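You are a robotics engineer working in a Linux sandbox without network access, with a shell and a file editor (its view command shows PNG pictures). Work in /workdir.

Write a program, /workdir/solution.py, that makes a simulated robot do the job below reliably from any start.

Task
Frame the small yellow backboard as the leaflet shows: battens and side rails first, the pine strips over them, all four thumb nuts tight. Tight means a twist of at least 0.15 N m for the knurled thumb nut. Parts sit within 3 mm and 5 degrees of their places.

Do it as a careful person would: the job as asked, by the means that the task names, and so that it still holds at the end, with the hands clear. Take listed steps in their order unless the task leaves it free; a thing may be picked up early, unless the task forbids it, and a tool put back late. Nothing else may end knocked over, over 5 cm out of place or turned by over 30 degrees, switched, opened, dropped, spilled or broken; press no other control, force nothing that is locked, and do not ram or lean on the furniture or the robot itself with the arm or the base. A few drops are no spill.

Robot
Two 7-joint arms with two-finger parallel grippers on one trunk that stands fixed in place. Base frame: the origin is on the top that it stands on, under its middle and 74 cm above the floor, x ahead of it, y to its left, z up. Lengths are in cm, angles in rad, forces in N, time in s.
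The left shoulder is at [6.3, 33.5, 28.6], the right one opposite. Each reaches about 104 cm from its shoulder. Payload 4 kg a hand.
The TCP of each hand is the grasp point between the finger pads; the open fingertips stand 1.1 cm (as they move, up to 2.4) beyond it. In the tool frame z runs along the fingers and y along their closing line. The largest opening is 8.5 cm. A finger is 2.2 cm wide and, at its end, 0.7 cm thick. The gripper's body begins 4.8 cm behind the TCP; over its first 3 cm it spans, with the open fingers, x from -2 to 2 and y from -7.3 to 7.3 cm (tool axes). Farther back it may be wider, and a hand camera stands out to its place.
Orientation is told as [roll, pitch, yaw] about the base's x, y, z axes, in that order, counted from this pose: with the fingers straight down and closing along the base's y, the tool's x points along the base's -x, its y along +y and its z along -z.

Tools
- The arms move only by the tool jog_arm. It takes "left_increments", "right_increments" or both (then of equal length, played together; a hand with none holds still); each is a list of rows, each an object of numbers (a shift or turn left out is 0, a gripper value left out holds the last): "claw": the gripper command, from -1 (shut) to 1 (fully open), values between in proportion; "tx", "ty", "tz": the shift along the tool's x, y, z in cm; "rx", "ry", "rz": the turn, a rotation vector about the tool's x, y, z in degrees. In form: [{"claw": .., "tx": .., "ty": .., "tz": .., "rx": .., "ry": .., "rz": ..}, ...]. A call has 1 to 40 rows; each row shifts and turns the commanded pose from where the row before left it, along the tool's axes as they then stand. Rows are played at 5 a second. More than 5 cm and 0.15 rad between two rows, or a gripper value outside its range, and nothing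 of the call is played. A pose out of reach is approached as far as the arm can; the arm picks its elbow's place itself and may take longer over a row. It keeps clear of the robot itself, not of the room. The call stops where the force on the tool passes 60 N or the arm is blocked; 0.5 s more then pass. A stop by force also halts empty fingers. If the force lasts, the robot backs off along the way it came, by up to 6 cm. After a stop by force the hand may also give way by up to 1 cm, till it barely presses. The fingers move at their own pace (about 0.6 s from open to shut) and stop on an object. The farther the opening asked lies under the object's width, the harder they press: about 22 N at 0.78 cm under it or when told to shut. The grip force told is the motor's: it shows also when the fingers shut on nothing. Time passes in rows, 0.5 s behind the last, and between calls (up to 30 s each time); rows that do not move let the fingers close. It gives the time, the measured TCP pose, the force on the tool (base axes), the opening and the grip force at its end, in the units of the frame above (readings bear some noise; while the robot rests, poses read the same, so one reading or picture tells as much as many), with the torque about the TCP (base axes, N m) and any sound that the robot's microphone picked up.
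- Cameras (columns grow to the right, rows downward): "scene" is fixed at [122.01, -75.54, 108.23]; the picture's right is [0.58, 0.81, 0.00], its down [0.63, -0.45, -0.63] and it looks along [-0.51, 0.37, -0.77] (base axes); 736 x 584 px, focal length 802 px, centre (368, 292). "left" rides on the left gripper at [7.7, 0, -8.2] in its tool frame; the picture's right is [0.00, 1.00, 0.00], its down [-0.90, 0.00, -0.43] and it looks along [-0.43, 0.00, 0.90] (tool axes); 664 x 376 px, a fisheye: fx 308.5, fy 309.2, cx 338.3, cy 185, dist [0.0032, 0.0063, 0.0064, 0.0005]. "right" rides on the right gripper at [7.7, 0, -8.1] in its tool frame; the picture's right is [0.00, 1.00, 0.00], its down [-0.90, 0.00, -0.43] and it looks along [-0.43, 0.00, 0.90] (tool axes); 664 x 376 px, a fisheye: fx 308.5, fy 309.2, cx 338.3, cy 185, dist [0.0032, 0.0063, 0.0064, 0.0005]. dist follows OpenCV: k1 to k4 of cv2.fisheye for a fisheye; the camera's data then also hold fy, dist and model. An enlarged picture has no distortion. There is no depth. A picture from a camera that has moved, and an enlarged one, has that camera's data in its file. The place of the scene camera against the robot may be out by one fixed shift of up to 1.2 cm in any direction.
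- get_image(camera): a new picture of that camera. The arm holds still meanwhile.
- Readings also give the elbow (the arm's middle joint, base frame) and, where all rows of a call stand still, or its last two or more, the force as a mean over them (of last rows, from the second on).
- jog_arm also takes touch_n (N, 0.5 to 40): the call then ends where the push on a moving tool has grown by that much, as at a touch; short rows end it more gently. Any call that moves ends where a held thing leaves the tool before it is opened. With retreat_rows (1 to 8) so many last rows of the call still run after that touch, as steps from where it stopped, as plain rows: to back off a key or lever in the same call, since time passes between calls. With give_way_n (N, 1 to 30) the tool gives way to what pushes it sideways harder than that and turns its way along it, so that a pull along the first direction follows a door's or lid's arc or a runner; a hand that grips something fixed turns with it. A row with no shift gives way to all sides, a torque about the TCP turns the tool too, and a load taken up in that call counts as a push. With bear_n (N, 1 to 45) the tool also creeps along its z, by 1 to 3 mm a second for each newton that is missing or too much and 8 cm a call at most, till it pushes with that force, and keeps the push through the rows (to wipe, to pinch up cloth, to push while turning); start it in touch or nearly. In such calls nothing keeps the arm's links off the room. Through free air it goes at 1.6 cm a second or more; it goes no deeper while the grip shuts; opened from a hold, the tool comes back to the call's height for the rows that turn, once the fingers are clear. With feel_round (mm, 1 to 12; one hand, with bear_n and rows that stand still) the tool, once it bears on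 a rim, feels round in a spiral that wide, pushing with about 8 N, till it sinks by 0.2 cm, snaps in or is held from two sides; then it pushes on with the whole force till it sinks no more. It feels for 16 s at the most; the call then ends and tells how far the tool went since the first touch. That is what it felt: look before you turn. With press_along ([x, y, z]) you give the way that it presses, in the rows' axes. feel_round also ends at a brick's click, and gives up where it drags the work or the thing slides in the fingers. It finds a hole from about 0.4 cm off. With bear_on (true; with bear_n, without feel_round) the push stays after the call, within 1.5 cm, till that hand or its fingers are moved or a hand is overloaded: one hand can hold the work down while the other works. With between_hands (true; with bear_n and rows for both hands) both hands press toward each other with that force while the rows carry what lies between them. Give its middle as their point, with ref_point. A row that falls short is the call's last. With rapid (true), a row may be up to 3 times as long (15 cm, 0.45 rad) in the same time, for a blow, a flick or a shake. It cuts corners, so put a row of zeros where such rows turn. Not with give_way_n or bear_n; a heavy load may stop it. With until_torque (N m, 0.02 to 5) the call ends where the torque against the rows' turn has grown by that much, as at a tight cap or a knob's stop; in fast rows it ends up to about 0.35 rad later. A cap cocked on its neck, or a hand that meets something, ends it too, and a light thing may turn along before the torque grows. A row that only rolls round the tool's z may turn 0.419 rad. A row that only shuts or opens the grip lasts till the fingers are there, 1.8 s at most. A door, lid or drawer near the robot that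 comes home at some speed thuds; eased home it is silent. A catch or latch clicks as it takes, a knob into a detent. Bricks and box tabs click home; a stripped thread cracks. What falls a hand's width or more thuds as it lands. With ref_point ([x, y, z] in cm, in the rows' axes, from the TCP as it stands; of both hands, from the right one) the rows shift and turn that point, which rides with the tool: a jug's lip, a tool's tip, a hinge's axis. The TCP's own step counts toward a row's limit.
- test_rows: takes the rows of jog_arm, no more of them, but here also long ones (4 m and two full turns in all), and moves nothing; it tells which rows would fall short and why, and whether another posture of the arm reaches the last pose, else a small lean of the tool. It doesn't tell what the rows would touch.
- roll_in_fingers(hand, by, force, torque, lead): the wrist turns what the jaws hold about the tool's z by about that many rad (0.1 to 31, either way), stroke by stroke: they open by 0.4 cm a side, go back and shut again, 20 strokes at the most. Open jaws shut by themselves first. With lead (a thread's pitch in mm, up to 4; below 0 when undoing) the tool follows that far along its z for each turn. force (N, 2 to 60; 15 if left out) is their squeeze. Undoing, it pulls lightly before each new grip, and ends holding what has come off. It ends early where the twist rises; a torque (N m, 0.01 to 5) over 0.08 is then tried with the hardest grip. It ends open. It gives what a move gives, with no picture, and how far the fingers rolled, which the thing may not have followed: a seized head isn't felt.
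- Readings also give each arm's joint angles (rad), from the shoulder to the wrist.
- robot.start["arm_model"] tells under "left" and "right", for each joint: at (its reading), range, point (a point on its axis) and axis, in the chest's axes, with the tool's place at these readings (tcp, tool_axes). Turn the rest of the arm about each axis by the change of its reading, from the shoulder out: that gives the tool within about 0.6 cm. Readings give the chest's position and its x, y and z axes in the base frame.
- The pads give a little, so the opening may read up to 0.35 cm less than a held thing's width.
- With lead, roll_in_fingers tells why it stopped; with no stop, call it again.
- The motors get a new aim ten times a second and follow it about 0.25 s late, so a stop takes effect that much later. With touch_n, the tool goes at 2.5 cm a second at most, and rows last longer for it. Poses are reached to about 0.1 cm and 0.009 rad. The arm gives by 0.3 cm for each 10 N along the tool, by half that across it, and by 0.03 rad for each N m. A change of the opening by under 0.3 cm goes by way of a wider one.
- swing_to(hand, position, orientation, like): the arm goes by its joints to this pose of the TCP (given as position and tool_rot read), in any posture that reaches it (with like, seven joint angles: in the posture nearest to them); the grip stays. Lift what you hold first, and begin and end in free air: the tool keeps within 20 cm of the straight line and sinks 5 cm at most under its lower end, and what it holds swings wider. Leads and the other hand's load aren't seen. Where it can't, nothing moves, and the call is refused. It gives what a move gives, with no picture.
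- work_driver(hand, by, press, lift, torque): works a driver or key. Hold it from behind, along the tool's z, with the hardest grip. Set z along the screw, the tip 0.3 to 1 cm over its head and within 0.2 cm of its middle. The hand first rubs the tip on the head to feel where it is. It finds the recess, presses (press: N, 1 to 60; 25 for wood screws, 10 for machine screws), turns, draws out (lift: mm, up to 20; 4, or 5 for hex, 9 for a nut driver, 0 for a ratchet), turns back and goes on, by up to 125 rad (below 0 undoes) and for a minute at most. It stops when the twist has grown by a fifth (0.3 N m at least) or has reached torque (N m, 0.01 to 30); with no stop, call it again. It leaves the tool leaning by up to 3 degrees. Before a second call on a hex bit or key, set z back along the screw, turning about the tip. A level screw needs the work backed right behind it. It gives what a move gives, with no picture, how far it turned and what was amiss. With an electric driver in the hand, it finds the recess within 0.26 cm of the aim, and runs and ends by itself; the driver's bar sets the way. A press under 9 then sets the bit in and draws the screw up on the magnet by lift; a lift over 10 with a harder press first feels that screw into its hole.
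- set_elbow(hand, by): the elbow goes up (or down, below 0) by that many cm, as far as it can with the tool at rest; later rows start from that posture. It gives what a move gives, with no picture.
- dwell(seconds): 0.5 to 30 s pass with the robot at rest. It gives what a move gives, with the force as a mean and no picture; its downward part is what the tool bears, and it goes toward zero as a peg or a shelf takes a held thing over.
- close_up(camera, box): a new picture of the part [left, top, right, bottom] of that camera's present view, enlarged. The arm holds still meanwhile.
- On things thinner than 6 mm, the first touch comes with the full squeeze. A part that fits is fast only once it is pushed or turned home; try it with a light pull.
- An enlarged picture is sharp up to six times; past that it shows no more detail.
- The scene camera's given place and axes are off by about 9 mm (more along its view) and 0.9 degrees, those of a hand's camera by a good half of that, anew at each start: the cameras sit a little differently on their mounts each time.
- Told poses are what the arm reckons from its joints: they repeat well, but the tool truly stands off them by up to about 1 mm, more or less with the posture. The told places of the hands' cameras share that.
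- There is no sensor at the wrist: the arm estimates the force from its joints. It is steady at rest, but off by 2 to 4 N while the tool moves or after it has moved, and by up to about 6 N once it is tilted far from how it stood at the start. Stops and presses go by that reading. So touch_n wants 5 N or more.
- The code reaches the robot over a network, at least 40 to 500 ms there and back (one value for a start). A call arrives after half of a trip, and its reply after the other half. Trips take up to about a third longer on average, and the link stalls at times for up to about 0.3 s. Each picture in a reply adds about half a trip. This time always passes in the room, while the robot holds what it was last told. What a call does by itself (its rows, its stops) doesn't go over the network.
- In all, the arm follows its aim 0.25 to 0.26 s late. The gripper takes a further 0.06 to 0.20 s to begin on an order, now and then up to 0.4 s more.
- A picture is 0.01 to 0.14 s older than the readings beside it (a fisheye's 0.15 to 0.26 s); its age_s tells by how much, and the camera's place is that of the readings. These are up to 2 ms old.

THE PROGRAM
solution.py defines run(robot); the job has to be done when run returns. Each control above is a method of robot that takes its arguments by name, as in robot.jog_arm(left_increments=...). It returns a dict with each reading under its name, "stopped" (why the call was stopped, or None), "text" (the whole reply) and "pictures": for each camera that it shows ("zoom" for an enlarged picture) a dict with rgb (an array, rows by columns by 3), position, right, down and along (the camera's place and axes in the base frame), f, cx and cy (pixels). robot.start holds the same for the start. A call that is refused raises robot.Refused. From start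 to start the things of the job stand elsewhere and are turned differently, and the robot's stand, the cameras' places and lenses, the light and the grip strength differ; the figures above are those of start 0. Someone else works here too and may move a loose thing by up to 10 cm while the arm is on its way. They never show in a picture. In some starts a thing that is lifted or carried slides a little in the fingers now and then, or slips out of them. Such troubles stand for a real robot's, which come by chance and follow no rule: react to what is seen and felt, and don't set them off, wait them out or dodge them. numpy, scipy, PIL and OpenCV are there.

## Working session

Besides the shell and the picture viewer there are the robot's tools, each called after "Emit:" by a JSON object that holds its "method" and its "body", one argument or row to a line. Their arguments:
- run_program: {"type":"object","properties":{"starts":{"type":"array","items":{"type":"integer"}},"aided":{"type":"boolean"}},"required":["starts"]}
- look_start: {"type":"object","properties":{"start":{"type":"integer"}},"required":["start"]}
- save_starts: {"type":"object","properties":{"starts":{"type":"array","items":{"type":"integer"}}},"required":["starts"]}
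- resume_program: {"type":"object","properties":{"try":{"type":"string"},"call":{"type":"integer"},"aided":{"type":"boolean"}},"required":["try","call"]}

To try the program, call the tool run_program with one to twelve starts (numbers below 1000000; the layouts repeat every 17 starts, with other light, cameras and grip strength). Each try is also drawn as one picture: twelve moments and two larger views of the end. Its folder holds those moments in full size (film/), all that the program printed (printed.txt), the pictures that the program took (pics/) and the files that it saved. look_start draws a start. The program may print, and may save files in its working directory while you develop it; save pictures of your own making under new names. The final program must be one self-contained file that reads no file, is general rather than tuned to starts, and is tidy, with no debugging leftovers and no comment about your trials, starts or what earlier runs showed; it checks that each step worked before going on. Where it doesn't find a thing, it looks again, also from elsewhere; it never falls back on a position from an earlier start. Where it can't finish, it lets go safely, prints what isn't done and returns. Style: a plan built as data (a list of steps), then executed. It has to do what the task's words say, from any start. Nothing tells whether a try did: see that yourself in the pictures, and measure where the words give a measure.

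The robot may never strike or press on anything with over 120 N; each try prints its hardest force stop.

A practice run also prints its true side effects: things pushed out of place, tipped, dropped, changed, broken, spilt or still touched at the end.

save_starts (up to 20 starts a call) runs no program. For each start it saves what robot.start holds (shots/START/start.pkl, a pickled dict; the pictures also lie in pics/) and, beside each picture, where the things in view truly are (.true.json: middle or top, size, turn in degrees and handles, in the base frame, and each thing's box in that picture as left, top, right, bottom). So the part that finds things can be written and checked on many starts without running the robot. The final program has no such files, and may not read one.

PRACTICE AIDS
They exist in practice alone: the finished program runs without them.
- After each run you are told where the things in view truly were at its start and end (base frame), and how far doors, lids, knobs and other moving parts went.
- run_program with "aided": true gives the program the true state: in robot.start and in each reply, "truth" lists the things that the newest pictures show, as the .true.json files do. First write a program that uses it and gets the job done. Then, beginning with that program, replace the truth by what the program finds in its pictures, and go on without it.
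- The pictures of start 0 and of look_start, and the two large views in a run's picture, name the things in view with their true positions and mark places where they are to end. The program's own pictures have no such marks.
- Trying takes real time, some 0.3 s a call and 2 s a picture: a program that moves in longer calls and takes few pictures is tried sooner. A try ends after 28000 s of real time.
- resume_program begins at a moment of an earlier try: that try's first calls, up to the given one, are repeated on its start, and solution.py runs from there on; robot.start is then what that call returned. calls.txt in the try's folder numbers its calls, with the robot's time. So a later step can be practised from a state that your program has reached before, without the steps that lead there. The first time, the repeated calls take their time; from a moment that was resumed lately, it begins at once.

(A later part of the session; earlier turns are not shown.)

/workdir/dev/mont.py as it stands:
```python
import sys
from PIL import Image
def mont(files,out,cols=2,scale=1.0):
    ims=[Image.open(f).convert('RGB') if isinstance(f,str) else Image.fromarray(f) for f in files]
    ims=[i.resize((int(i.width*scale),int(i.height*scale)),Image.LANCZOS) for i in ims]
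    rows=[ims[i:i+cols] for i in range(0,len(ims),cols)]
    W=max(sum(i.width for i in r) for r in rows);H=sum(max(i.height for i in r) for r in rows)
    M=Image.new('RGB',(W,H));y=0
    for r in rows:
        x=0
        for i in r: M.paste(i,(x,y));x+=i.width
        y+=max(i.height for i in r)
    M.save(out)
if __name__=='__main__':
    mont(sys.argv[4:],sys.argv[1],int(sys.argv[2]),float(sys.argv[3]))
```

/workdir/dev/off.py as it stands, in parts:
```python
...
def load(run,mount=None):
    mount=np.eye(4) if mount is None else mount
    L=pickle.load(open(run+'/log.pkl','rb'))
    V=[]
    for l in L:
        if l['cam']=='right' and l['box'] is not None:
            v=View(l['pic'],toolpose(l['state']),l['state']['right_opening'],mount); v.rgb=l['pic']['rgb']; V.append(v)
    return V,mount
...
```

Emit:
{"method": "run_program", "body": {
  "starts": [1020,1021,1022,1023,1024,1025]
}}

```text
start 1020: the program ran to its end; ended at 1491 s after 479 calls; force stops 0; side effects: none; picture: runs/028_start1020/film.png
truly, at the start (base frame, cm): small yellow backboard middle [53.8, -12.8, 3.4], turned -3.0 degrees; yellow frame batten middle [33.0, -17.0, 1.8], turned 90.0 degrees; yellow frame batten middle [71.0, -17.0, 1.8], turned 90.0 degrees; brown side rail middle [28.2, -9.1, 1.8], turned 86.0 degrees; brown side rail middle [76.5, -17.0, 1.8], turned 90.0 degrees; short pine cover strip middle [22.0, -17.0, 1.5], turned 90.0 degrees; short pine cover strip middle [82.0, -17.0, 1.5], turned 90.0 degrees; long pine cover strip middle [17.0, -23.4, 1.5], turned -86.0 degrees; long pine cover strip middle [90.5, -25.4, 1.5], turned -71.0 degrees; knurled thumb nut middle [43.7, -28.3, 1.5], turned 144.0 degrees; knurled thumb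 nut middle [27.2, -30.5, 1.5], turned 174.0 degrees; knurled thumb nut middle [66.7, -27.6, 1.5], turned 20.0 degrees; knurled thumb nut middle [58.9, -35.2, 0.6], turned -44.0 degrees; picture frame leaflet middle [53.7, 13.7, 13.3], turned -5.0 degrees; frame work board middle [52.0, -17.0, 0.5], turned 0.0 degrees
truly, at the end (base frame, cm): small yellow backboard middle [53.4, -13.2, 3.4], turned -4.0 degrees; yellow frame batten middle [52.8, -22.0, 2.7], turned 177.0 degrees; yellow frame batten middle [53.9, -4.4, 2.7], turned 176.0 degrees; brown side rail middle [40.6, -12.3, 2.7], turned 86.0 degrees; brown side rail middle [66.2, -14.0, 2.7], turned 87.0 degrees; short pine cover strip middle [66.2, -14.0, 4.2], turned 86.0 degrees; short pine cover strip middle [40.6, -12.4, 4.2], turned 86.0 degrees; long pine cover strip middle [52.8, -22.0, 4.2], turned -3.0 degrees; long pine cover strip middle [53.9, -4.4, 4.2], turned -3.0 degrees; knurled thumb nut middle [40.0, -21.2, 5.4], turned -77.0 degrees; knurled thumb nut middle [41.1, -3.6, 5.4], turned 173.0 degrees; knurled thumb nut middle [65.6, -22.8, 5.4], turned 34.0 degrees; knurled thumb nut middle [66.7, -5.2, 5.4], turned -4.0 degrees; frame work board middle [52.0, -17.0, 0.5], turned 0.0 degrees; picture frame leaflet middle [53.7, 13.7, 13.3], turned -5.0 degrees
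The backboard is framed and all four nuts are tight.

start 1021: the program ran to its end; ended at 1544 s after 572 calls; force stops 0; side effects: none; picture: runs/028_start1021/film.png
truly, at the start (base frame, cm): small yellow backboard middle [52.0, -12.5, 3.4], turned 0.0 degrees; yellow frame batten middle [33.0, -17.0, 1.8], turned 90.0 degrees; yellow frame batten middle [71.0, -17.0, 1.8], turned 90.0 degrees; brown side rail middle [27.3, -22.1, 1.8], turned -79.0 degrees; brown side rail middle [76.5, -17.0, 1.8], turned 90.0 degrees; short pine cover strip middle [22.0, -17.0, 1.5], turned 90.0 degrees; short pine cover strip middle [82.0, -17.0, 1.5], turned 90.0 degrees; long pine cover strip middle [16.5, -17.0, 1.5], turned 90.0 degrees; long pine cover strip middle [87.5, -17.0, 1.5], turned 90.0 degrees; knurled thumb nut middle [43.4, -25.6, 1.5], turned 73.0 degrees; knurled thumb nut middle [46.8, -31.9, 1.5], turned -175.0 degrees; knurled thumb nut middle [57.6, -35.3, 0.6], turned 59.0 degrees; knurled thumb nut middle [57.8, -28.1, 1.5], turned 79.0 degrees; picture frame leaflet middle [57.0, 12.2, 13.3], turned 3.0 degrees; frame work board middle [52.0, -17.0, 0.5], turned 0.0 degrees
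truly, at the end (base frame, cm): small yellow backboard middle [52.1, -12.4, 3.4], turned 0.0 degrees; yellow frame batten middle [52.0, -21.2, 2.7], turned 180.0 degrees; yellow frame batten middle [52.1, -3.6, 2.7], turned 180.0 degrees; brown side rail middle [39.3, -12.4, 2.7], turned 90.0 degrees; brown side rail middle [64.8, -12.5, 2.7], turned 90.0 degrees; short pine cover strip middle [39.2, -12.4, 4.2], turned 90.0 degrees; short pine cover strip middle [64.9, -12.4, 4.2], turned 90.0 degrees; long pine cover strip middle [52.1, -3.6, 4.2], turned 0.0 degrees; long pine cover strip middle [52.0, -21.2, 4.2], turned 0.0 degrees; knurled thumb nut middle [39.3, -3.6, 5.4], turned 144.0 degrees; knurled thumb nut middle [39.2, -21.2, 5.4], turned 166.0 degrees; knurled thumb nut middle [64.8, -21.2, 5.4], turned 91.0 degrees; knurled thumb nut middle [64.9, -3.6, 5.4], turned 64.0 degrees; frame work board middle [52.0, -17.0, 0.5], turned 0.0 degrees; picture frame leaflet middle [57.0, 12.2, 13.3], turned 3.0 degrees
fit batten: the part slipped out of the fingers
fit batten: the arm fell short
The backboard is framed and all four nuts are tight.

start 1022: the program ran to its end; ended at 1482 s after 520 calls; force stops 1, the hardest at 70 N; side effects: none; picture: runs/028_start1022/film.png
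truly, at the start (base frame, cm): small yellow backboard middle [52.0, -12.5, 3.4], turned 0.0 degrees; yellow frame batten middle [33.0, -17.0, 1.8], turned 90.0 degrees; yellow frame batten middle [71.0, -17.0, 1.8], turned 90.0 degrees; brown side rail middle [27.5, -17.0, 1.8], turned 90.0 degrees; brown side rail middle [76.2, -18.5, 1.8], turned 95.0 degrees; short pine cover strip middle [22.0, -17.0, 1.5], turned 90.0 degrees; short pine cover strip middle [82.0, -17.0, 1.5], turned 90.0 degrees; long pine cover strip middle [10.4, -15.2, 1.2], turned -89.0 degrees; long pine cover strip middle [92.4, -14.3, 1.4], turned -74.0 degrees; knurled thumb nut middle [39.1, -35.7, 0.6], turned 124.0 degrees; knurled thumb nut middle [32.4, -35.2, 0.6], turned -121.0 degrees; knurled thumb nut middle [67.3, -35.7, 0.6], turned 120.0 degrees; knurled thumb nut middle [61.3, -30.5, 1.5], turned 83.0 degrees; picture frame leaflet middle [58.5, 14.6, 13.3], turned 5.0 degrees; frame work board middle [52.0, -17.0, 0.5], turned 0.0 degrees
truly, at the end (base frame, cm): small yellow backboard middle [46.5, -14.4, 3.4], turned -7.0 degrees; yellow frame batten middle [45.4, -23.2, 2.7], turned -7.0 degrees; yellow frame batten middle [47.7, -5.7, 2.7], turned 173.0 degrees; brown side rail middle [33.9, -12.7, 2.7], turned -98.0 degrees; brown side rail middle [59.2, -16.1, 2.7], turned 83.0 degrees; short pine cover strip middle [33.8, -12.8, 4.2], turned 82.0 degrees; short pine cover strip middle [59.2, -16.1, 4.2], turned 82.0 degrees; long pine cover strip middle [47.7, -5.7, 4.2], turned 173.0 degrees; long pine cover strip middle [45.4, -23.2, 4.2], turned -7.0 degrees; knurled thumb nut middle [34.9, -4.0, 5.4], turned -27.0 degrees; knurled thumb nut middle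 [32.7, -21.5, 5.4], turned -90.0 degrees; knurled thumb nut middle [58.1, -24.8, 5.4], turned 132.0 degrees; knurled thumb nut middle [60.3, -7.3, 5.4], turned 67.0 degrees; frame work board middle [52.0, -17.0, 0.5], turned 0.0 degrees
fit nut: the nut has shifted in the fingers
The backboard is framed and all four nuts are tight.

start 1023: the program ran to its end; ended at 1587 s after 523 calls; force stops 0; side effects: none; picture: runs/028_start1023/film.png
truly, at the start (base frame, cm): small yellow backboard middle [52.0, -12.5, 3.4], turned 0.0 degrees; yellow frame batten middle [33.0, -17.0, 1.8], turned 90.0 degrees; yellow frame batten middle [71.0, -17.0, 1.8], turned 90.0 degrees; brown side rail middle [27.5, -17.0, 1.8], turned 90.0 degrees; brown side rail middle [76.5, -17.0, 1.8], turned 90.0 degrees; short pine cover strip middle [22.0, -17.0, 1.5], turned 90.0 degrees; short pine cover strip middle [82.0, -17.0, 1.5], turned 90.0 degrees; long pine cover strip middle [15.1, -13.0, 1.5], turned 92.0 degrees; long pine cover strip middle [88.5, -13.1, 1.5], turned -79.0 degrees; knurled thumb nut middle [41.6, -33.7, 1.1], turned -163.0 degrees; knurled thumb nut middle [43.8, -27.9, 1.5], turned 119.0 degrees; knurled thumb nut middle [71.1, -36.1, 0.6], turned -172.0 degrees; knurled thumb nut middle [61.8, -34.3, 1.2], turned 0.0 degrees; picture frame leaflet middle [44.5, 16.3, 13.3], turned -1.0 degrees; frame work board middle [52.0, -17.0, 0.5], turned 0.0 degrees
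truly, at the end (base frame, cm): small yellow backboard middle [52.0, -12.4, 3.4], turned 0.0 degrees; yellow frame batten middle [52.1, -21.1, 2.7], turned 0.0 degrees; yellow frame batten middle [52.1, -3.5, 2.7], turned -180.0 degrees; brown side rail middle [39.3, -12.4, 2.7], turned 90.0 degrees; brown side rail middle [64.9, -12.4, 2.7], turned 90.0 degrees; short pine cover strip middle [39.2, -12.3, 4.2], turned 90.0 degrees; short pine cover strip middle [64.9, -12.4, 4.2], turned 90.0 degrees; long pine cover strip middle [52.1, -3.6, 4.2], turned 0.0 degrees; long pine cover strip middle [52.1, -21.2, 4.2], turned -180.0 degrees; knurled thumb nut middle [39.3, -21.2, 5.4], turned 94.0 degrees; knurled thumb nut middle [39.2, -3.6, 5.4], turned 98.0 degrees; knurled thumb nut middle [64.8, -3.5, 5.4], turned -169.0 degrees; knurled thumb nut middle [64.9, -21.1, 5.4], turned 144.0 degrees; frame work board middle [52.0, -17.0, 0.5], turned 0.0 degrees; picture frame leaflet middle [44.5, 16.3, 13.3], turned -1.0 degrees
fit side rail: the fingers met something on the way to the side rail
The backboard is framed and all four nuts are tight.

start 1024: the program ran to its end; ended at 1361 s after 444 calls; force stops 0; side effects: none; picture: runs/028_start1024/film.png
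truly, at the start (base frame, cm): small yellow backboard middle [52.0, -12.5, 3.4], turned 0.0 degrees; yellow frame batten middle [33.0, -17.0, 1.8], turned 90.0 degrees; yellow frame batten middle [71.0, -17.0, 1.8], turned 90.0 degrees; brown side rail middle [27.5, -17.0, 1.8], turned 90.0 degrees; brown side rail middle [76.5, -17.0, 1.8], turned 90.0 degrees; short pine cover strip middle [22.0, -17.0, 1.5], turned 90.0 degrees; short pine cover strip middle [82.3, -24.8, 1.5], turned 96.0 degrees; long pine cover strip middle [16.5, -17.0, 1.5], turned 90.0 degrees; long pine cover strip middle [97.2, -14.8, 1.2], turned 147.0 degrees; knurled thumb nut middle [41.4, -35.3, 0.6], turned -152.0 degrees; knurled thumb nut middle [49.4, -25.9, 1.5], turned -110.0 degrees; knurled thumb nut middle [61.3, -31.2, 1.5], turned 38.0 degrees; knurled thumb nut middle [66.2, -30.4, 1.5], turned -166.0 degrees; picture frame leaflet middle [44.1, 15.4, 13.3], turned 8.0 degrees; frame work board middle [52.0, -17.0, 0.5], turned 0.0 degrees
truly, at the end (base frame, cm): small yellow backboard middle [51.8, -12.7, 3.4], turned 0.0 degrees; yellow frame batten middle [51.8, -21.5, 2.7], turned 0.0 degrees; yellow frame batten middle [51.8, -3.8, 2.7], turned -180.0 degrees; brown side rail middle [39.0, -12.7, 2.7], turned -90.0 degrees; brown side rail middle [64.6, -12.7, 2.7], turned 90.0 degrees; short pine cover strip middle [39.0, -12.7, 4.2], turned 90.0 degrees; short pine cover strip middle [64.6, -12.6, 4.2], turned 90.0 degrees; long pine cover strip middle [51.8, -3.9, 4.2], turned 0.0 degrees; long pine cover strip middle [51.9, -21.5, 4.2], turned -180.0 degrees; knurled thumb nut middle [39.0, -21.5, 5.4], turned -99.0 degrees; knurled thumb nut middle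 [39.0, -3.9, 5.4], turned 137.0 degrees; knurled thumb nut middle [64.6, -21.4, 5.4], turned 10.0 degrees; knurled thumb nut middle [64.6, -3.8, 5.4], turned 176.0 degrees; frame work board middle [52.0, -17.0, 0.5], turned 0.0 degrees; picture frame leaflet middle [44.1, 15.4, 13.3], turned 8.0 degrees
The backboard is framed and all four nuts are tight.

start 1025: the program ran to its end; ended at 1532 s after 543 calls; force stops 0; side effects: none; picture: runs/028_start1025/film.png
truly, at the start (base frame, cm): small yellow backboard middle [52.0, -12.5, 3.4], turned 0.0 degrees; yellow frame batten middle [33.0, -17.0, 1.8], turned 90.0 degrees; yellow frame batten middle [71.0, -17.0, 1.8], turned 90.0 degrees; brown side rail middle [27.5, -17.0, 1.8], turned 90.0 degrees; brown side rail middle [76.5, -17.0, 1.8], turned 90.0 degrees; short pine cover strip middle [22.0, -17.0, 1.5], turned 90.0 degrees; short pine cover strip middle [83.5, -9.9, 1.5], turned 71.0 degrees; long pine cover strip middle [10.7, -14.9, 1.2], turned -84.0 degrees; long pine cover strip middle [90.8, -11.9, 1.5], turned -91.0 degrees; knurled thumb nut middle [52.9, -36.0, 0.6], turned -16.0 degrees; knurled thumb nut middle [28.7, -31.9, 1.5], turned -52.0 degrees; knurled thumb nut middle [55.5, -28.2, 1.5], turned 0.0 degrees; knurled thumb nut middle [62.3, -31.9, 1.5], turned -62.0 degrees; picture frame leaflet middle [55.0, 13.8, 13.3], turned -3.0 degrees; frame work board middle [52.0, -17.0, 0.5], turned 0.0 degrees
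truly, at the end (base frame, cm): small yellow backboard middle [51.9, -12.3, 3.4], turned 0.0 degrees; yellow frame batten middle [51.8, -21.1, 2.7], turned 0.0 degrees; yellow frame batten middle [52.0, -3.5, 2.7], turned 180.0 degrees; brown side rail middle [39.2, -12.3, 2.7], turned -90.0 degrees; brown side rail middle [64.8, -12.4, 2.7], turned 89.0 degrees; short pine cover strip middle [39.1, -12.3, 4.2], turned 89.0 degrees; short pine cover strip middle [64.7, -12.4, 4.2], turned 89.0 degrees; long pine cover strip middle [52.0, -3.6, 4.2], turned 180.0 degrees; long pine cover strip middle [51.8, -21.1, 4.2], turned 180.0 degrees; knurled thumb nut middle [39.1, -21.0, 5.4], turned -13.0 degrees; knurled thumb nut middle [64.7, -21.2, 5.4], turned -80.0 degrees; knurled thumb nut middle [39.2, -3.4, 5.4], turned -16.0 degrees; knurled thumb nut middle [64.8, -3.6, 5.4], turned -73.0 degrees; frame work board middle [52.0, -17.0, 0.5], turned 0.0 degrees; picture frame leaflet middle [55.0, 13.8, 13.3], turned -3.0 degrees
fit long strip: the long strip has shifted in the fingers
The backboard is framed and all four nuts are tight.
```

```bash
cd /workdir && ls runs/028_start1022 runs/028_start1022/film && cat runs/028_start1022/printed.txt && grep -n -i "stop\|force" runs/028_start1022/calls.txt | head -20; head -5 runs/028_start1022/calls.txt | cut -c1-300
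```

```text
runs/028_start1022:
calls.txt
film
film.png
pics
printed.txt
solution.py

runs/028_start1022/film:
00_0s.png
01_53s.png
02_89s.png
03_116s.png
04_170s.png
05_237s.png
06_333s.png
07_544s.png
08_866s.png
09_1060s.png
10_1283s.png
11_1482s.png
fit nut: the nut has shifted in the fingers
The backboard is framed and all four nuts are tight.
1 2.2 s jog_arm
2 4.0 s jog_arm
3 7.2 s swing_to
4 8.2 s jog_arm
5 9.0 s jog_arm
```

View /workdir/runs/028_start1022/film.png

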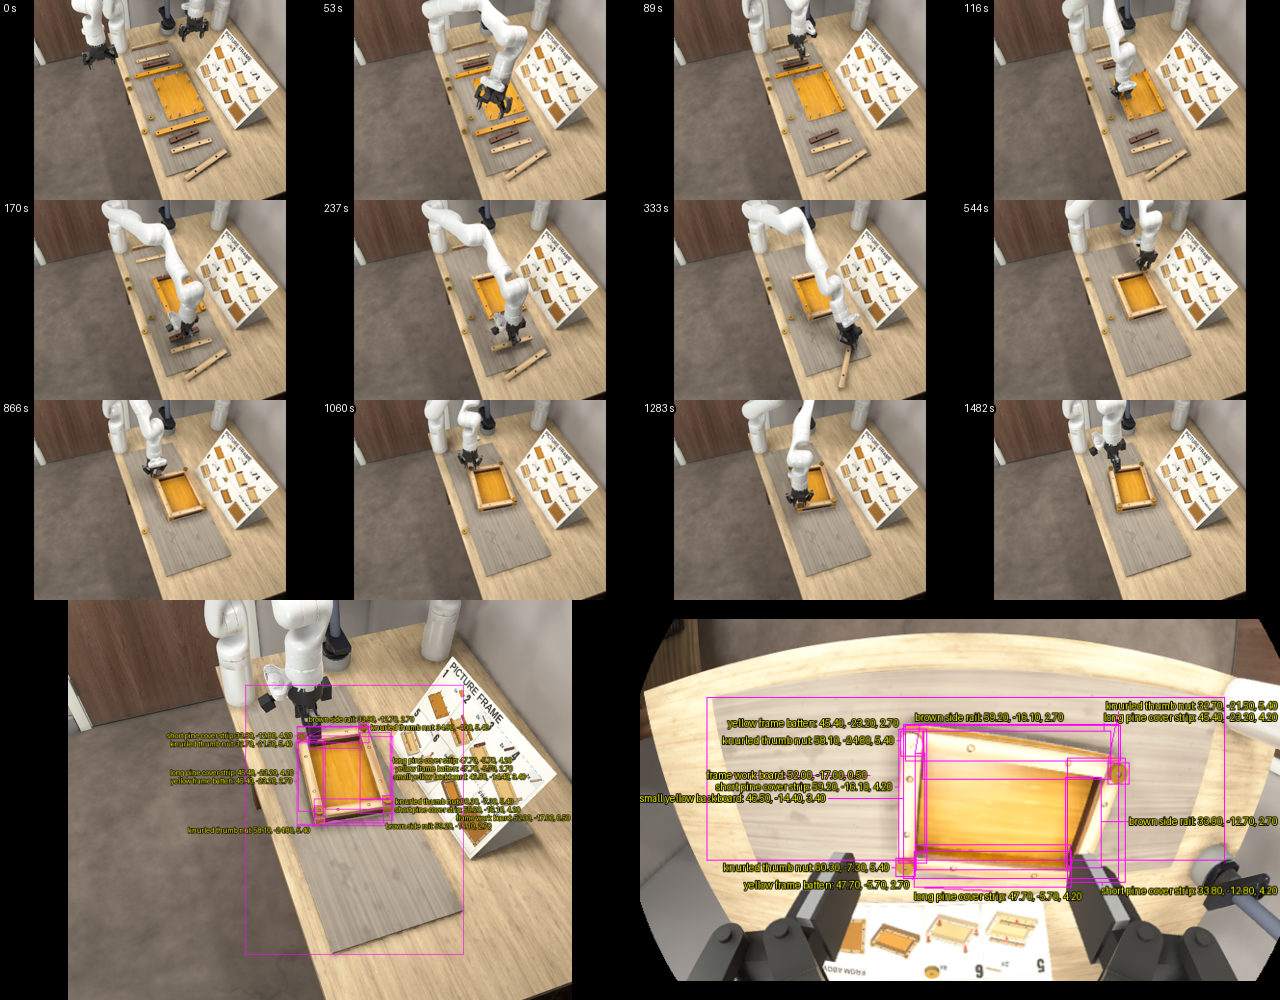

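```bash
cd /workdir && awk '$2>760 && $2<1080' runs/028_start1022/calls.txt | cut -c1-200 | column -c 200; ls runs/028_start1022/pics | grep png | tail -50 | column -c 200; cat dev/t21.py
```

```text
# replay of a clean run on its logged pictures: t21.py RUN [slip calls]   (kinematic stand-in for the robot)
import sys,os,glob,json,re
os.chdir('/tmp')
src=open('/workdir/dev/core.py').read()+open('/workdir/dev/trace.py').read()
exec(src)
run_=sys.argv[1]; slips=[int(a) for a in sys.argv[2:]]
calls=[l.split()[-1] for l in open(f'/workdir/runs/{run_}/calls.txt') if l[0].isdigit()]
files=sorted(glob.glob(f'/workdir/runs/{run_}/pics/*_zoom.json'),key=lambda f:int(os.path.basename(f).split('_')[0]))
class End(BaseException): pass
class Fake:
    class Refused(Exception): pass
    def __init__(s):
        s.T=dict(left=tool_pose((54,-1,32),0),right=tool_pose((49,-54,32),0)); s.o=8.5; s.n=0; s.start=s.read()
    def read(s,stopped=None):
        r=dict(stopped=stopped,text='',time_s=0,right_opening=s.o,right_ft_force=[0,0,0],right_moment=[0,0,0],left_elbow=[0,0,0]); r['right_joint angles']=[0]*7
        for h,T in s.T.items(): r[h+'_position']=T[:3,3].tolist(); r[h+'_tool_rot']=Rotation.from_matrix((T@DOWN)[:3,:3]).as_euler('xyz').tolist()
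        return r
    def tick(s,n):
        while s.n<len(calls) and calls[s.n]=='set_elbow' and n!='set_elbow': s.n+=1; _N[0]+=1
        s.n+=1
        if s.n>len(calls) or calls[s.n-1]!=n: P('OUT OF STEP',s.n,n,calls[s.n-1:s.n+3])
    def jog_arm(s,**k):
        s.tick('jog_arm')
        for h in s.T:
            for r in k.get(h+'_increments',[]):
                s.T[h]=s.T[h]@from_twist([r.get(a,0) for a in('tx','ty','tz')]+[np.radians(r.get(a,0)) for a in('rx','ry','rz')])
                if 'claw' in r and h=='right': s.o=2.41 if r['claw']==-1 else (r['claw']+1)*4.25
        return s.read('the held thing left the tool' if s.n in slips else None)
    def swing_to(s,**k): s.tick('swing_to'); s.T['right']=tool_pose(HOME,90); return s.read()
    def test_rows(s,**k): s.tick('test_rows'); return dict(text='every row')
    def close_up(s,**k):
        if not files: raise End
        s.tick('close_up'); f=files.pop(0); d=json.load(open(f)); d['rgb']=cv2.imread(f[:-4]+'png')[...,::-1].copy()
        off=norm(apply(s.T['right'],CAMERA)-d['position']); P('   pic',os.path.basename(f),'off %.1f'%off)
        s.n=[i for i,c in enumerate(calls) if c=='close_up'][-len(files)-1]+1
        return dict(pictures=dict(zoom=d))
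_route=Job.route
def route(s,goal,opening):
    r=_route(s,goal,opening)
    if s.hand.holding:
        pts=np.vstack([gripper_points(round(s.hand.opening,1))[::2],apply(s.held,part_points(s.part))])
        def why(T):
            o=s.obstacles(); g=(np.abs(o.local(apply(T,pts)))-o.halves).max(axis=1).min(axis=1); i=g.argmin()
            return f'{g[i]:.2f} box{F(invert(np.r_[o.into[i],[[0,0,0,1]]])[:3,3],1)}{F(o.halves[i].ravel(),1)}'
        P(' ROUTE',[TP(p) for p in r],'start',why(s.hand.pose),'goal',why(goal))
    return r
Job.route=route
run(Fake())bash: column: command not found
bash: column: command not found
```

```bash
cd /workdir && awk '$2>760 && $2<1080' runs/028_start1022/calls.txt | cut -c1-200 | paste - - - - ; ls runs/028_start1022/pics | grep png | tail -50 | paste - - - - - -; tail -5 runs/028_start1022/calls.txt
```

```text
312 764.2 s roll_in_fingers	313 766.4 s jog_arm	314 768.8 s set_elbow	315 769.5 s jog_arm
316 813.2 s roll_in_fingers	317 815.1 s jog_arm	318 816.6 s jog_arm	319 818.2 s jog_arm
320 820.4 s set_elbow	321 822.4 s jog_arm	322 823.2 s jog_arm	323 823.3 s close_up
324 825.5 s jog_arm	325 826.3 s jog_arm	326 826.4 s close_up	327 826.7 s test_rows
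328 829.7 s jog_arm	329 830.5 s jog_arm	330 830.6 s close_up	331 830.9 s test_rows
332 832.3 s jog_arm	333 834.4 s jog_arm	334 835.8 s jog_arm	335 838.0 s jog_arm
336 838.8 s jog_arm	337 838.9 s close_up	338 844.4 s jog_arm	339 845.2 s jog_arm
340 845.3 s close_up	341 847.0 s jog_arm	342 848.8 s jog_arm	343 866.2 s jog_arm
344 868.2 s jog_arm	345 870.2 s jog_arm	346 871.0 s jog_arm	347 871.1 s close_up
348 871.4 s test_rows	349 874.7 s jog_arm	350 875.9 s jog_arm	351 877.3 s jog_arm
352 879.3 s jog_arm	353 882.7 s jog_arm	354 883.8 s swing_to	355 885.2 s jog_arm
356 886.0 s jog_arm	357 886.1 s close_up	358 892.3 s jog_arm	359 893.1 s jog_arm
360 893.2 s close_up	361 895.7 s jog_arm	362 896.5 s jog_arm	363 896.6 s close_up
364 898.8 s jog_arm	365 899.6 s jog_arm	366 899.6 s close_up	367 903.2 s jog_arm
368 904.0 s jog_arm	369 904.1 s close_up	370 905.6 s set_elbow	371 907.8 s jog_arm
372 908.5 s jog_arm	373 908.6 s close_up	374 911.0 s jog_arm	375 911.8 s jog_arm
376 911.9 s close_up	377 914.5 s jog_arm	378 915.3 s jog_arm	379 915.4 s close_up
380 918.0 s jog_arm	381 918.8 s jog_arm	382 918.9 s close_up	383 921.0 s jog_arm
384 921.9 s jog_arm	385 922.0 s close_up	386 925.5 s jog_arm	387 926.4 s jog_arm
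388 926.5 s close_up	389 929.0 s jog_arm	390 929.8 s jog_arm	391 929.8 s close_up
392 932.4 s jog_arm	393 934.4 s jog_arm	394 996.0 s roll_in_fingers	395 998.3 s jog_arm
396 999.1 s jog_arm	397 1059.7 s roll_in_fingers	398 1062.0 s jog_arm	399 1062.8 s jog_arm
293_zoom.png	298_zoom.png	305_zoom.png	308_zoom.png	329_zoom.png	332_zoom.png
336_zoom.png	343_zoom.png	346_zoom.png	368_zoom.png	371_zoom.png	375_zoom.png
382_zoom.png	385_zoom.png	393_zoom.png	403_zoom.png	406_zoom.png	409_zoom.png
412_zoom.png	415_zoom.png	419_zoom.png	422_zoom.png	426_zoom.png	429_zoom.png
432_zoom.png	435_zoom.png	438_zoom.png	455_zoom.png	458_zoom.png	463_zoom.png
471_zoom.png	474_zoom.png	494_zoom.png	497_zoom.png	500_zoom.png	504_zoom.png
514_zoom.png	517_zoom.png	520_zoom.png	523_zoom.png	532_zoom.png	535_zoom.png
538_zoom.png	541_zoom.png	550_zoom.png	553_zoom.png	556_zoom.png	559_zoom.png
567_zoom.png	570_zoom.png				
516 1474.4 s close_up
517 1475.5 s jog_arm
518 1477.3 s jog_arm
519 1480.3 s jog_arm
520 1482.2 s swing_to
```

```bash
cd /workdir && cd runs/028_start1022/pics && python3 ../../../dev/mont.py /tmp/m.png 5 0.4 368_zoom.png 371_zoom.png 375_zoom.png 382_zoom.png 385_zoom.png 393_zoom.png 403_zoom.png 406_zoom.png 432_zoom.png 435_zoom.png 438_zoom.png; for n in 382 385 393 403; do python3 -c "
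import json;d=json.load(open('${n}_zoom.json'));print($n,{k:d[k] for k in d if k in('position','along')})"; done; ls | wc -l; ls | grep -v zoom | head
```

```text
382 {'position': [34.37, -42.71, 12.31], 'along': [-0.1133, 0.4146, -0.9029]}
385 {'position': [45.44, -22.26, 17.71], 'along': [-0.4503, 0.0642, -0.8906]}
393 {'position': [45.35, -22.29, 17.69], 'along': [-0.4499, 0.062, -0.8909]}
403 {'position': [52.03, -21.64, 34.62], 'along': [-0.0014, 0.428, -0.9038]}
192
000_left.json
000_left.png
000_right.json
000_right.png
000_scene.json
000_scene.png
```

View /tmp/m.png

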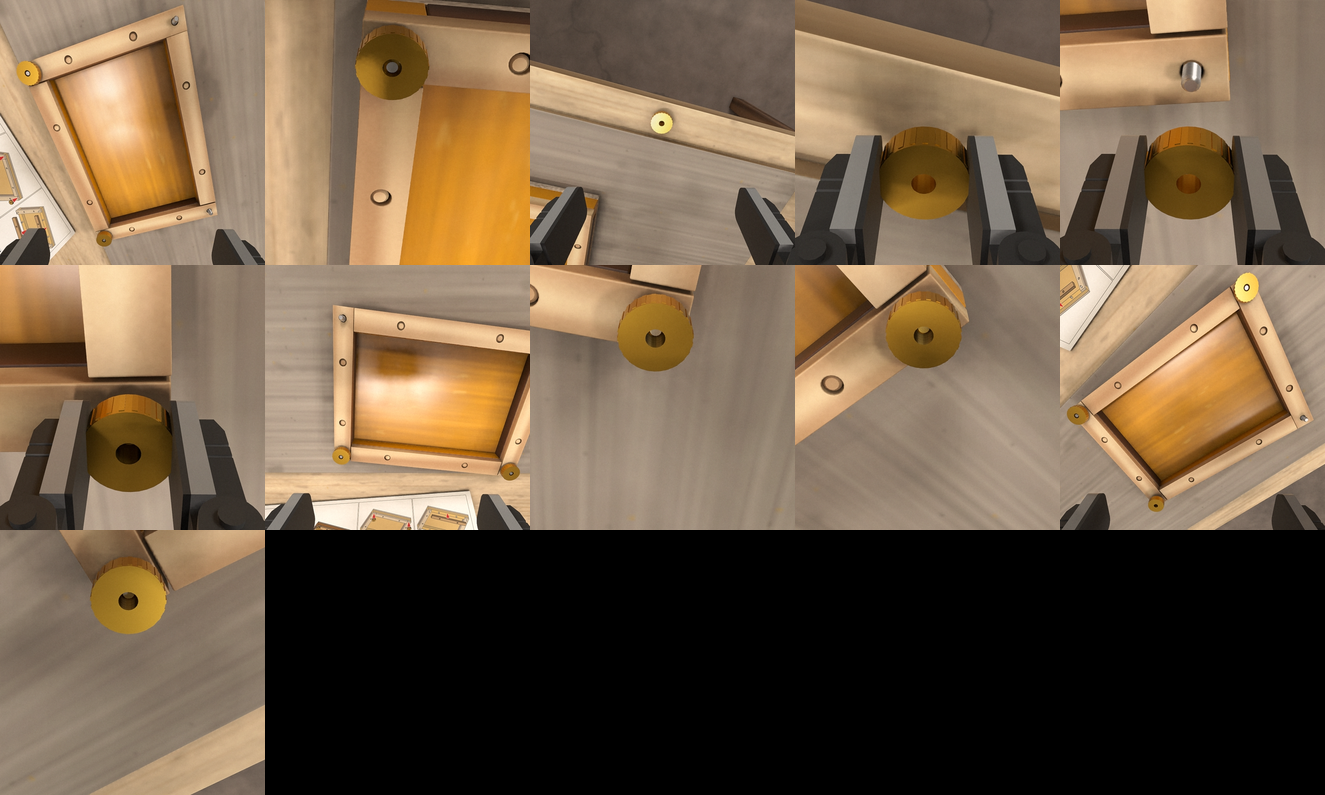

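View /workdir/runs/028_start1022/film/08_866s.png

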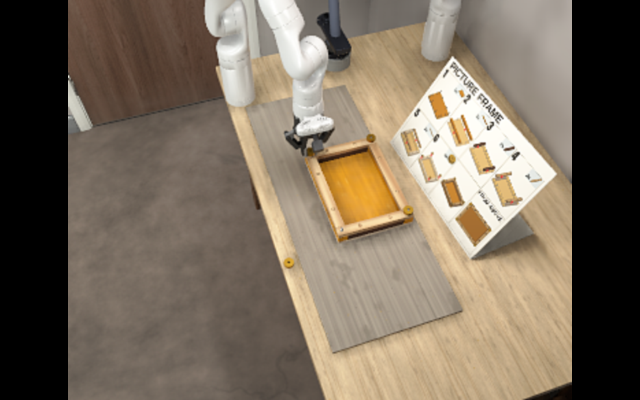

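```bash
cd /workdir && cat dev/trace.py | head -80; cat dev/x5.py; cat dev/lg.sh; ls runs | tail -30 | paste - - - - - -
```

```text
# ================= dev tracing =================
import pickle as _pk, time as _tm, traceback as _tb
_OUT=open('out.txt','w'); _T0=_tm.time(); _PICS=[]; _JOB=[None]; _N=[0]
def P(*a):
    print(*a,file=_OUT,flush=True)
def F(x,d=2): return np.array2string(np.round(np.asarray(x,float),d)+0.,separator=',',max_line_width=200,suppress_small=True).replace(' ','')
def D(p): return f'{p.kind}{F(p.place)} h{heading(p.pose):.1f} T{tilt(p.pose):.0f} s{p.score:.2f}'
def TP(T):
    q=posture(T)[0]; return f'{F(T[:3,3])} yaw{(q[3]+q[1])%360:.1f} l{q[4]:.1f} r{q[5]:.1f} d{q[6]:.0f}'
class _Spy:
    def __init__(s,r): s.r=r; s.start=r.start; s.Refused=r.Refused
    def __getattr__(s,n):
        def f(**k):
            t=_tm.time(); _N[0]+=1
            try: r=getattr(s.r,n)(**k)
            except Exception as e: P('   #%d'%_N[0],n,'EXC',repr(e)[:300]); raise
            rows=k.get('right_increments'); opt={a:b for a,b in k.items() if a not in('right_increments','left_increments','press_along','camera','hand')}
            if n=='close_up': _PICS.append(dict(pic=dict(r['pictures']['zoom'],rgb=cv2.imencode('.jpg',r['pictures']['zoom']['rgb'][...,::-1],[1,96])[1]),tool=_JOB[0].hand.pose,opening=_JOB[0].hand.opening,mount=_JOB[0].hand.mount.copy(),call=_N[0],truth=r.get('truth'))); P(f'   #{_N[0]} PIC {len(_PICS)-1}')
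            elif n=='test_rows':
                if 'every row' not in r['text']: P(f'   #{_N[0]} test',r['text'][:300].replace('\n',' | '))
            elif 'right_position' in r:
                T=frame(Rotation.from_euler('xyz',r['right_tool_rot']).as_matrix(),r['right_position'])@DOWN
                ex=' | '.join(l for l in r['text'].split('\n') if not l.startswith(('left','right','chest','time_s')) and l.strip())
                P(f'   #{_N[0]} {n[:4]}{len(rows) if rows else ""}',opt or '',TP(T),'F'+F(r['right_ft_force'],0),'Mz%.2f'%r['right_moment'][2],'o%.2f'%r['right_opening'],'q'+F(r['right_joint angles'],1),'t%.0f/%.0f'%(r['time_s'],_tm.time()-_T0),ex[:400])
            return r
        return f
def _wrap(name,after=None,before=None):
    g=getattr(Job,name)
    def f(self,*a,**k):
        _JOB[0]=self
        if before: P(before(self,*a))
        try: r=g(self,*a,**k)
        except Setback as e: P(' !!',name,e); raise
        if after: P(after(self,r,*a))
        return r
    setattr(Job,name,f)
_wrap('get_ready',lambda s,r:'left elbow '+F(s.hand.readings['left_elbow'])+F(s.hand.readings['left_position']))
_NM={'small yellow backboard':'backboard','yellow frame batten':'batten','brown side rail':'side rail','short pine cover strip':'short strip','long pine cover strip':'long strip','knurled thumb nut':'nut'}
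def _cmp(s):
    T={}
    for p in _PICS[-7:]:
        t=p['truth'] or []
        for x in (t['things'] if isinstance(t,dict) else t):
            if x['name'] in _NM and not any(k[0]==_NM[x['name']] and norm(np.subtract(k[1],x['centre']))<.3 for k in T): T[(_NM[x['name']],tuple(x['centre']))]=x
    out=[]; known=s.loose+[Thing(st.kind,None,s.board.pose@slot(st)) for st in s.done]
    for (k,c),x in T.items():
        if k!='backboard' and not any(p.kind==k and norm(p.place-c)<.45 for p in known): out.append(f' MISSED {k}{F(c)} yaw{x["yaw"]} T{x["tilt"]}')
    for p in s.loose if T else []:
        if not any(p.kind==k and norm(p.place-c)<.45 for k,c in T): out.append(' GHOST '+D(p))
    return ''.join('\n'+o for o in out)
_wrap('survey',lambda s,r,*a:'SURVEY mount'+F(to_twist(s.hand.mount),3)+' '+D(s.board)+' '+D(s.work_board)+'\n  '+'\n  '.join(D(p) for p in s.loose)+_cmp(s))
def _save(s,step,attempt):
    if s.work_board: _pk.dump(dict(board=s.board.pose,wb=s.work_board.pose,loose=[(p.kind,p.pose,p.score) for p in s.loose],done=[PLAN.index(d) for d in s.done],mount=s.hand.mount),open(f'state{_N[0]}.pkl','wb'))
    return f'=== STEP {PLAN.index(step)} {step.action} {step.kind} attempt {attempt} after call {_N[0]}'
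_wrap('carry_out',before=_save)
def _H(s): return F(s.held[:3,3])+' rot'+F(np.degrees(to_twist(nearest_twin(s.held@(DOWN if s.held[2,2]<0 else np.eye(4)),np.eye(4)))[3:]),1)
_wrap('shove',before=lambda s,p,v:f' SHOVE top={v.on_top} {D(p)} by {F(v.way)} at {TP(v.pose)} expect {F(v.result[:3,3])} h{heading(v.result):.0f}')
_wrap('grasp_for',lambda s,g,p:f' NO GRASP {D(p)}' if g is None else f' grasp {D(p)} -> c{g.cost:.1f} {TP(g.pose)} o{g.opening} skew{(heading(g.pose@g.held)-heading(p.pose)+90)%180-90:.0f} x{g.held[0,3]:.1f}')
_wrap('recheck',lambda s,r,ps,v:' recheck '+'; '.join(D(p) for p in ps))
_wrap('search',lambda s,r,*v:' search '+'; '.join(D(p) for p in r)+' missing '+str(s.missing()))
_wrap('measure_held',lambda s,r,v:' held '+_H(s)+(f' s{r.score:.2f}' if r else ' UNSEEN')+f' handy={is_handy(s.part,s.held)}',lambda s,v:' held before '+_H(s))
_wrap('line_up',lambda s,r,st:' line_up '+TP(r)+' vs board '+F(handiest(s.seats(st))[:3,3]))
_wrap('overlook',lambda s,r,*a:' overlook '+D(s.board))
_wrap('glance',lambda s,r,st,tw:' SIGHT '+D(r[0])+f' gap{r[1]:.2f} err'+F(to_twist(invert(s.board.pose@slot(st))@r[0].pose),2) if r[0] else ' SIGHT none')
_wrap('set_down',lambda s,r:' set down '+D(s.part)); _wrap('pick'); _wrap('press_again',before=lambda *a:' PRESS AGAIN')
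_wrap('in_the_way',lambda s,r,st:' IN THE WAY '+'; '.join(D(p) for p in r) if r else ' way clear')
def restore(job,file):
    d=_pk.load(open(file,'rb')); job.hand.mount[:]=d['mount']; sh=BACKBOARD
    job.done=[PLAN[i] for i in d['done']]
    for st in job.done[:12]: sh=sh.joined(SHAPES[st.kind],slot(st))
    job.board=Thing('backboard',sh,d['board'],1); job.work_board=Thing('work board',WORK_BOARD,d['wb'],1)
    job.loose=[Thing(k,SHAPES[k],p,s) for k,p,s in d['loose']]; _JOB[0]=job
_run=run
def traced(body):
    def run(robot):
        try: body(_Spy(robot))
        except BaseException as e:
            P(_tb.format_exc()); print('CRASH',repr(e)[:200])
def _body(robot):
    job=Job(robot); restore(job,'/workdir/runs/020_start264/state182.pkl')
    job.carry_out(PLAN[6],1)
    for k in (4,6):
        for tw in (0,-50,50): job.glance(PLAN[k],tw)
    for k in (8,9,10,11):
        for tw in (0,-50,50): job.glance(PLAN[k],tw)
    job.withdraw(); print('done',len(job.done))
run=traced(_body)
#!/bin/bash
# compact log: dev/lg.sh run [from] [to]
sed -n "${2:-1},${3:-9999}p" runs/$1/out.txt | grep -v -E "PIC|jog_1  |search  missing \[\]|held before" | sed -E 's/ q\[[^]]*\]//; s/ Mz[-0-9.]+//; s/stopped in row ([0-9]+) \(right hand\): the force on the tool changed.*/TOUCH\1/; s/^   //; s/\/[0-9]+ / /' | cut -c1-${W:-200}
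024_start1006	024_start1014	024_start300	024_start301	024_start302	024_start303
024_start304	024_start305	024_start306	024_start308	025_start305	026_start1006
027_start307	027_start309	027_start310	027_start311	027_start312	027_start313
027_start314	027_start315	027_start316	027_start319	027_start321	028_start1020
028_start1021	028_start1022	028_start1023	028_start1024	028_start1025	tmp
```

```bash
cd /workdir && for r in runs/028_* runs/023_*; do echo $r; awk '/^[0-9]/{d=$2-p; if($4=="jog_arm" && d>7.5) printf "   call %d %.1fs", $1, d; p=$2} END{print ""}' $r/calls.txt; done; grep -h -A3 "feel_round" runs/02[0-7]*/printed.txt | cut -c1-330 | head -80
```

```text
runs/028_start1020
   call 44 19.2s   call 332 7.8s
runs/028_start1021
   call 368 7.6s
runs/028_start1022
   call 343 17.4s   call 427 17.4s
runs/028_start1023
   call 374 8.3s
runs/028_start1024
   call 241 7.8s
runs/028_start1025

runs/023_start1004
   call 266 7.6s
runs/023_start1005
   call 118 16.6s   call 233 7.8s   call 286 7.8s   call 368 17.6s
runs/023_start1006

runs/023_start1009
   call 338 17.3s
runs/023_start1010
   call 221 18.1s   call 309 7.6s   call 342 7.6s   call 394 8.3s   call 453 9.1s
runs/023_start1012

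runs/023_start1014
   call 25 32.4s   call 48 32.5s   call 72 32.6s   call 95 32.5s   call 119 32.6s   call 142 32.5s   call 165 32.7s   call 188 32.4s   call 212 32.6s   call 235 32.5s
runs/023_start1015
   call 185 17.7s   call 323 8.7s   call 415 8.1s
```

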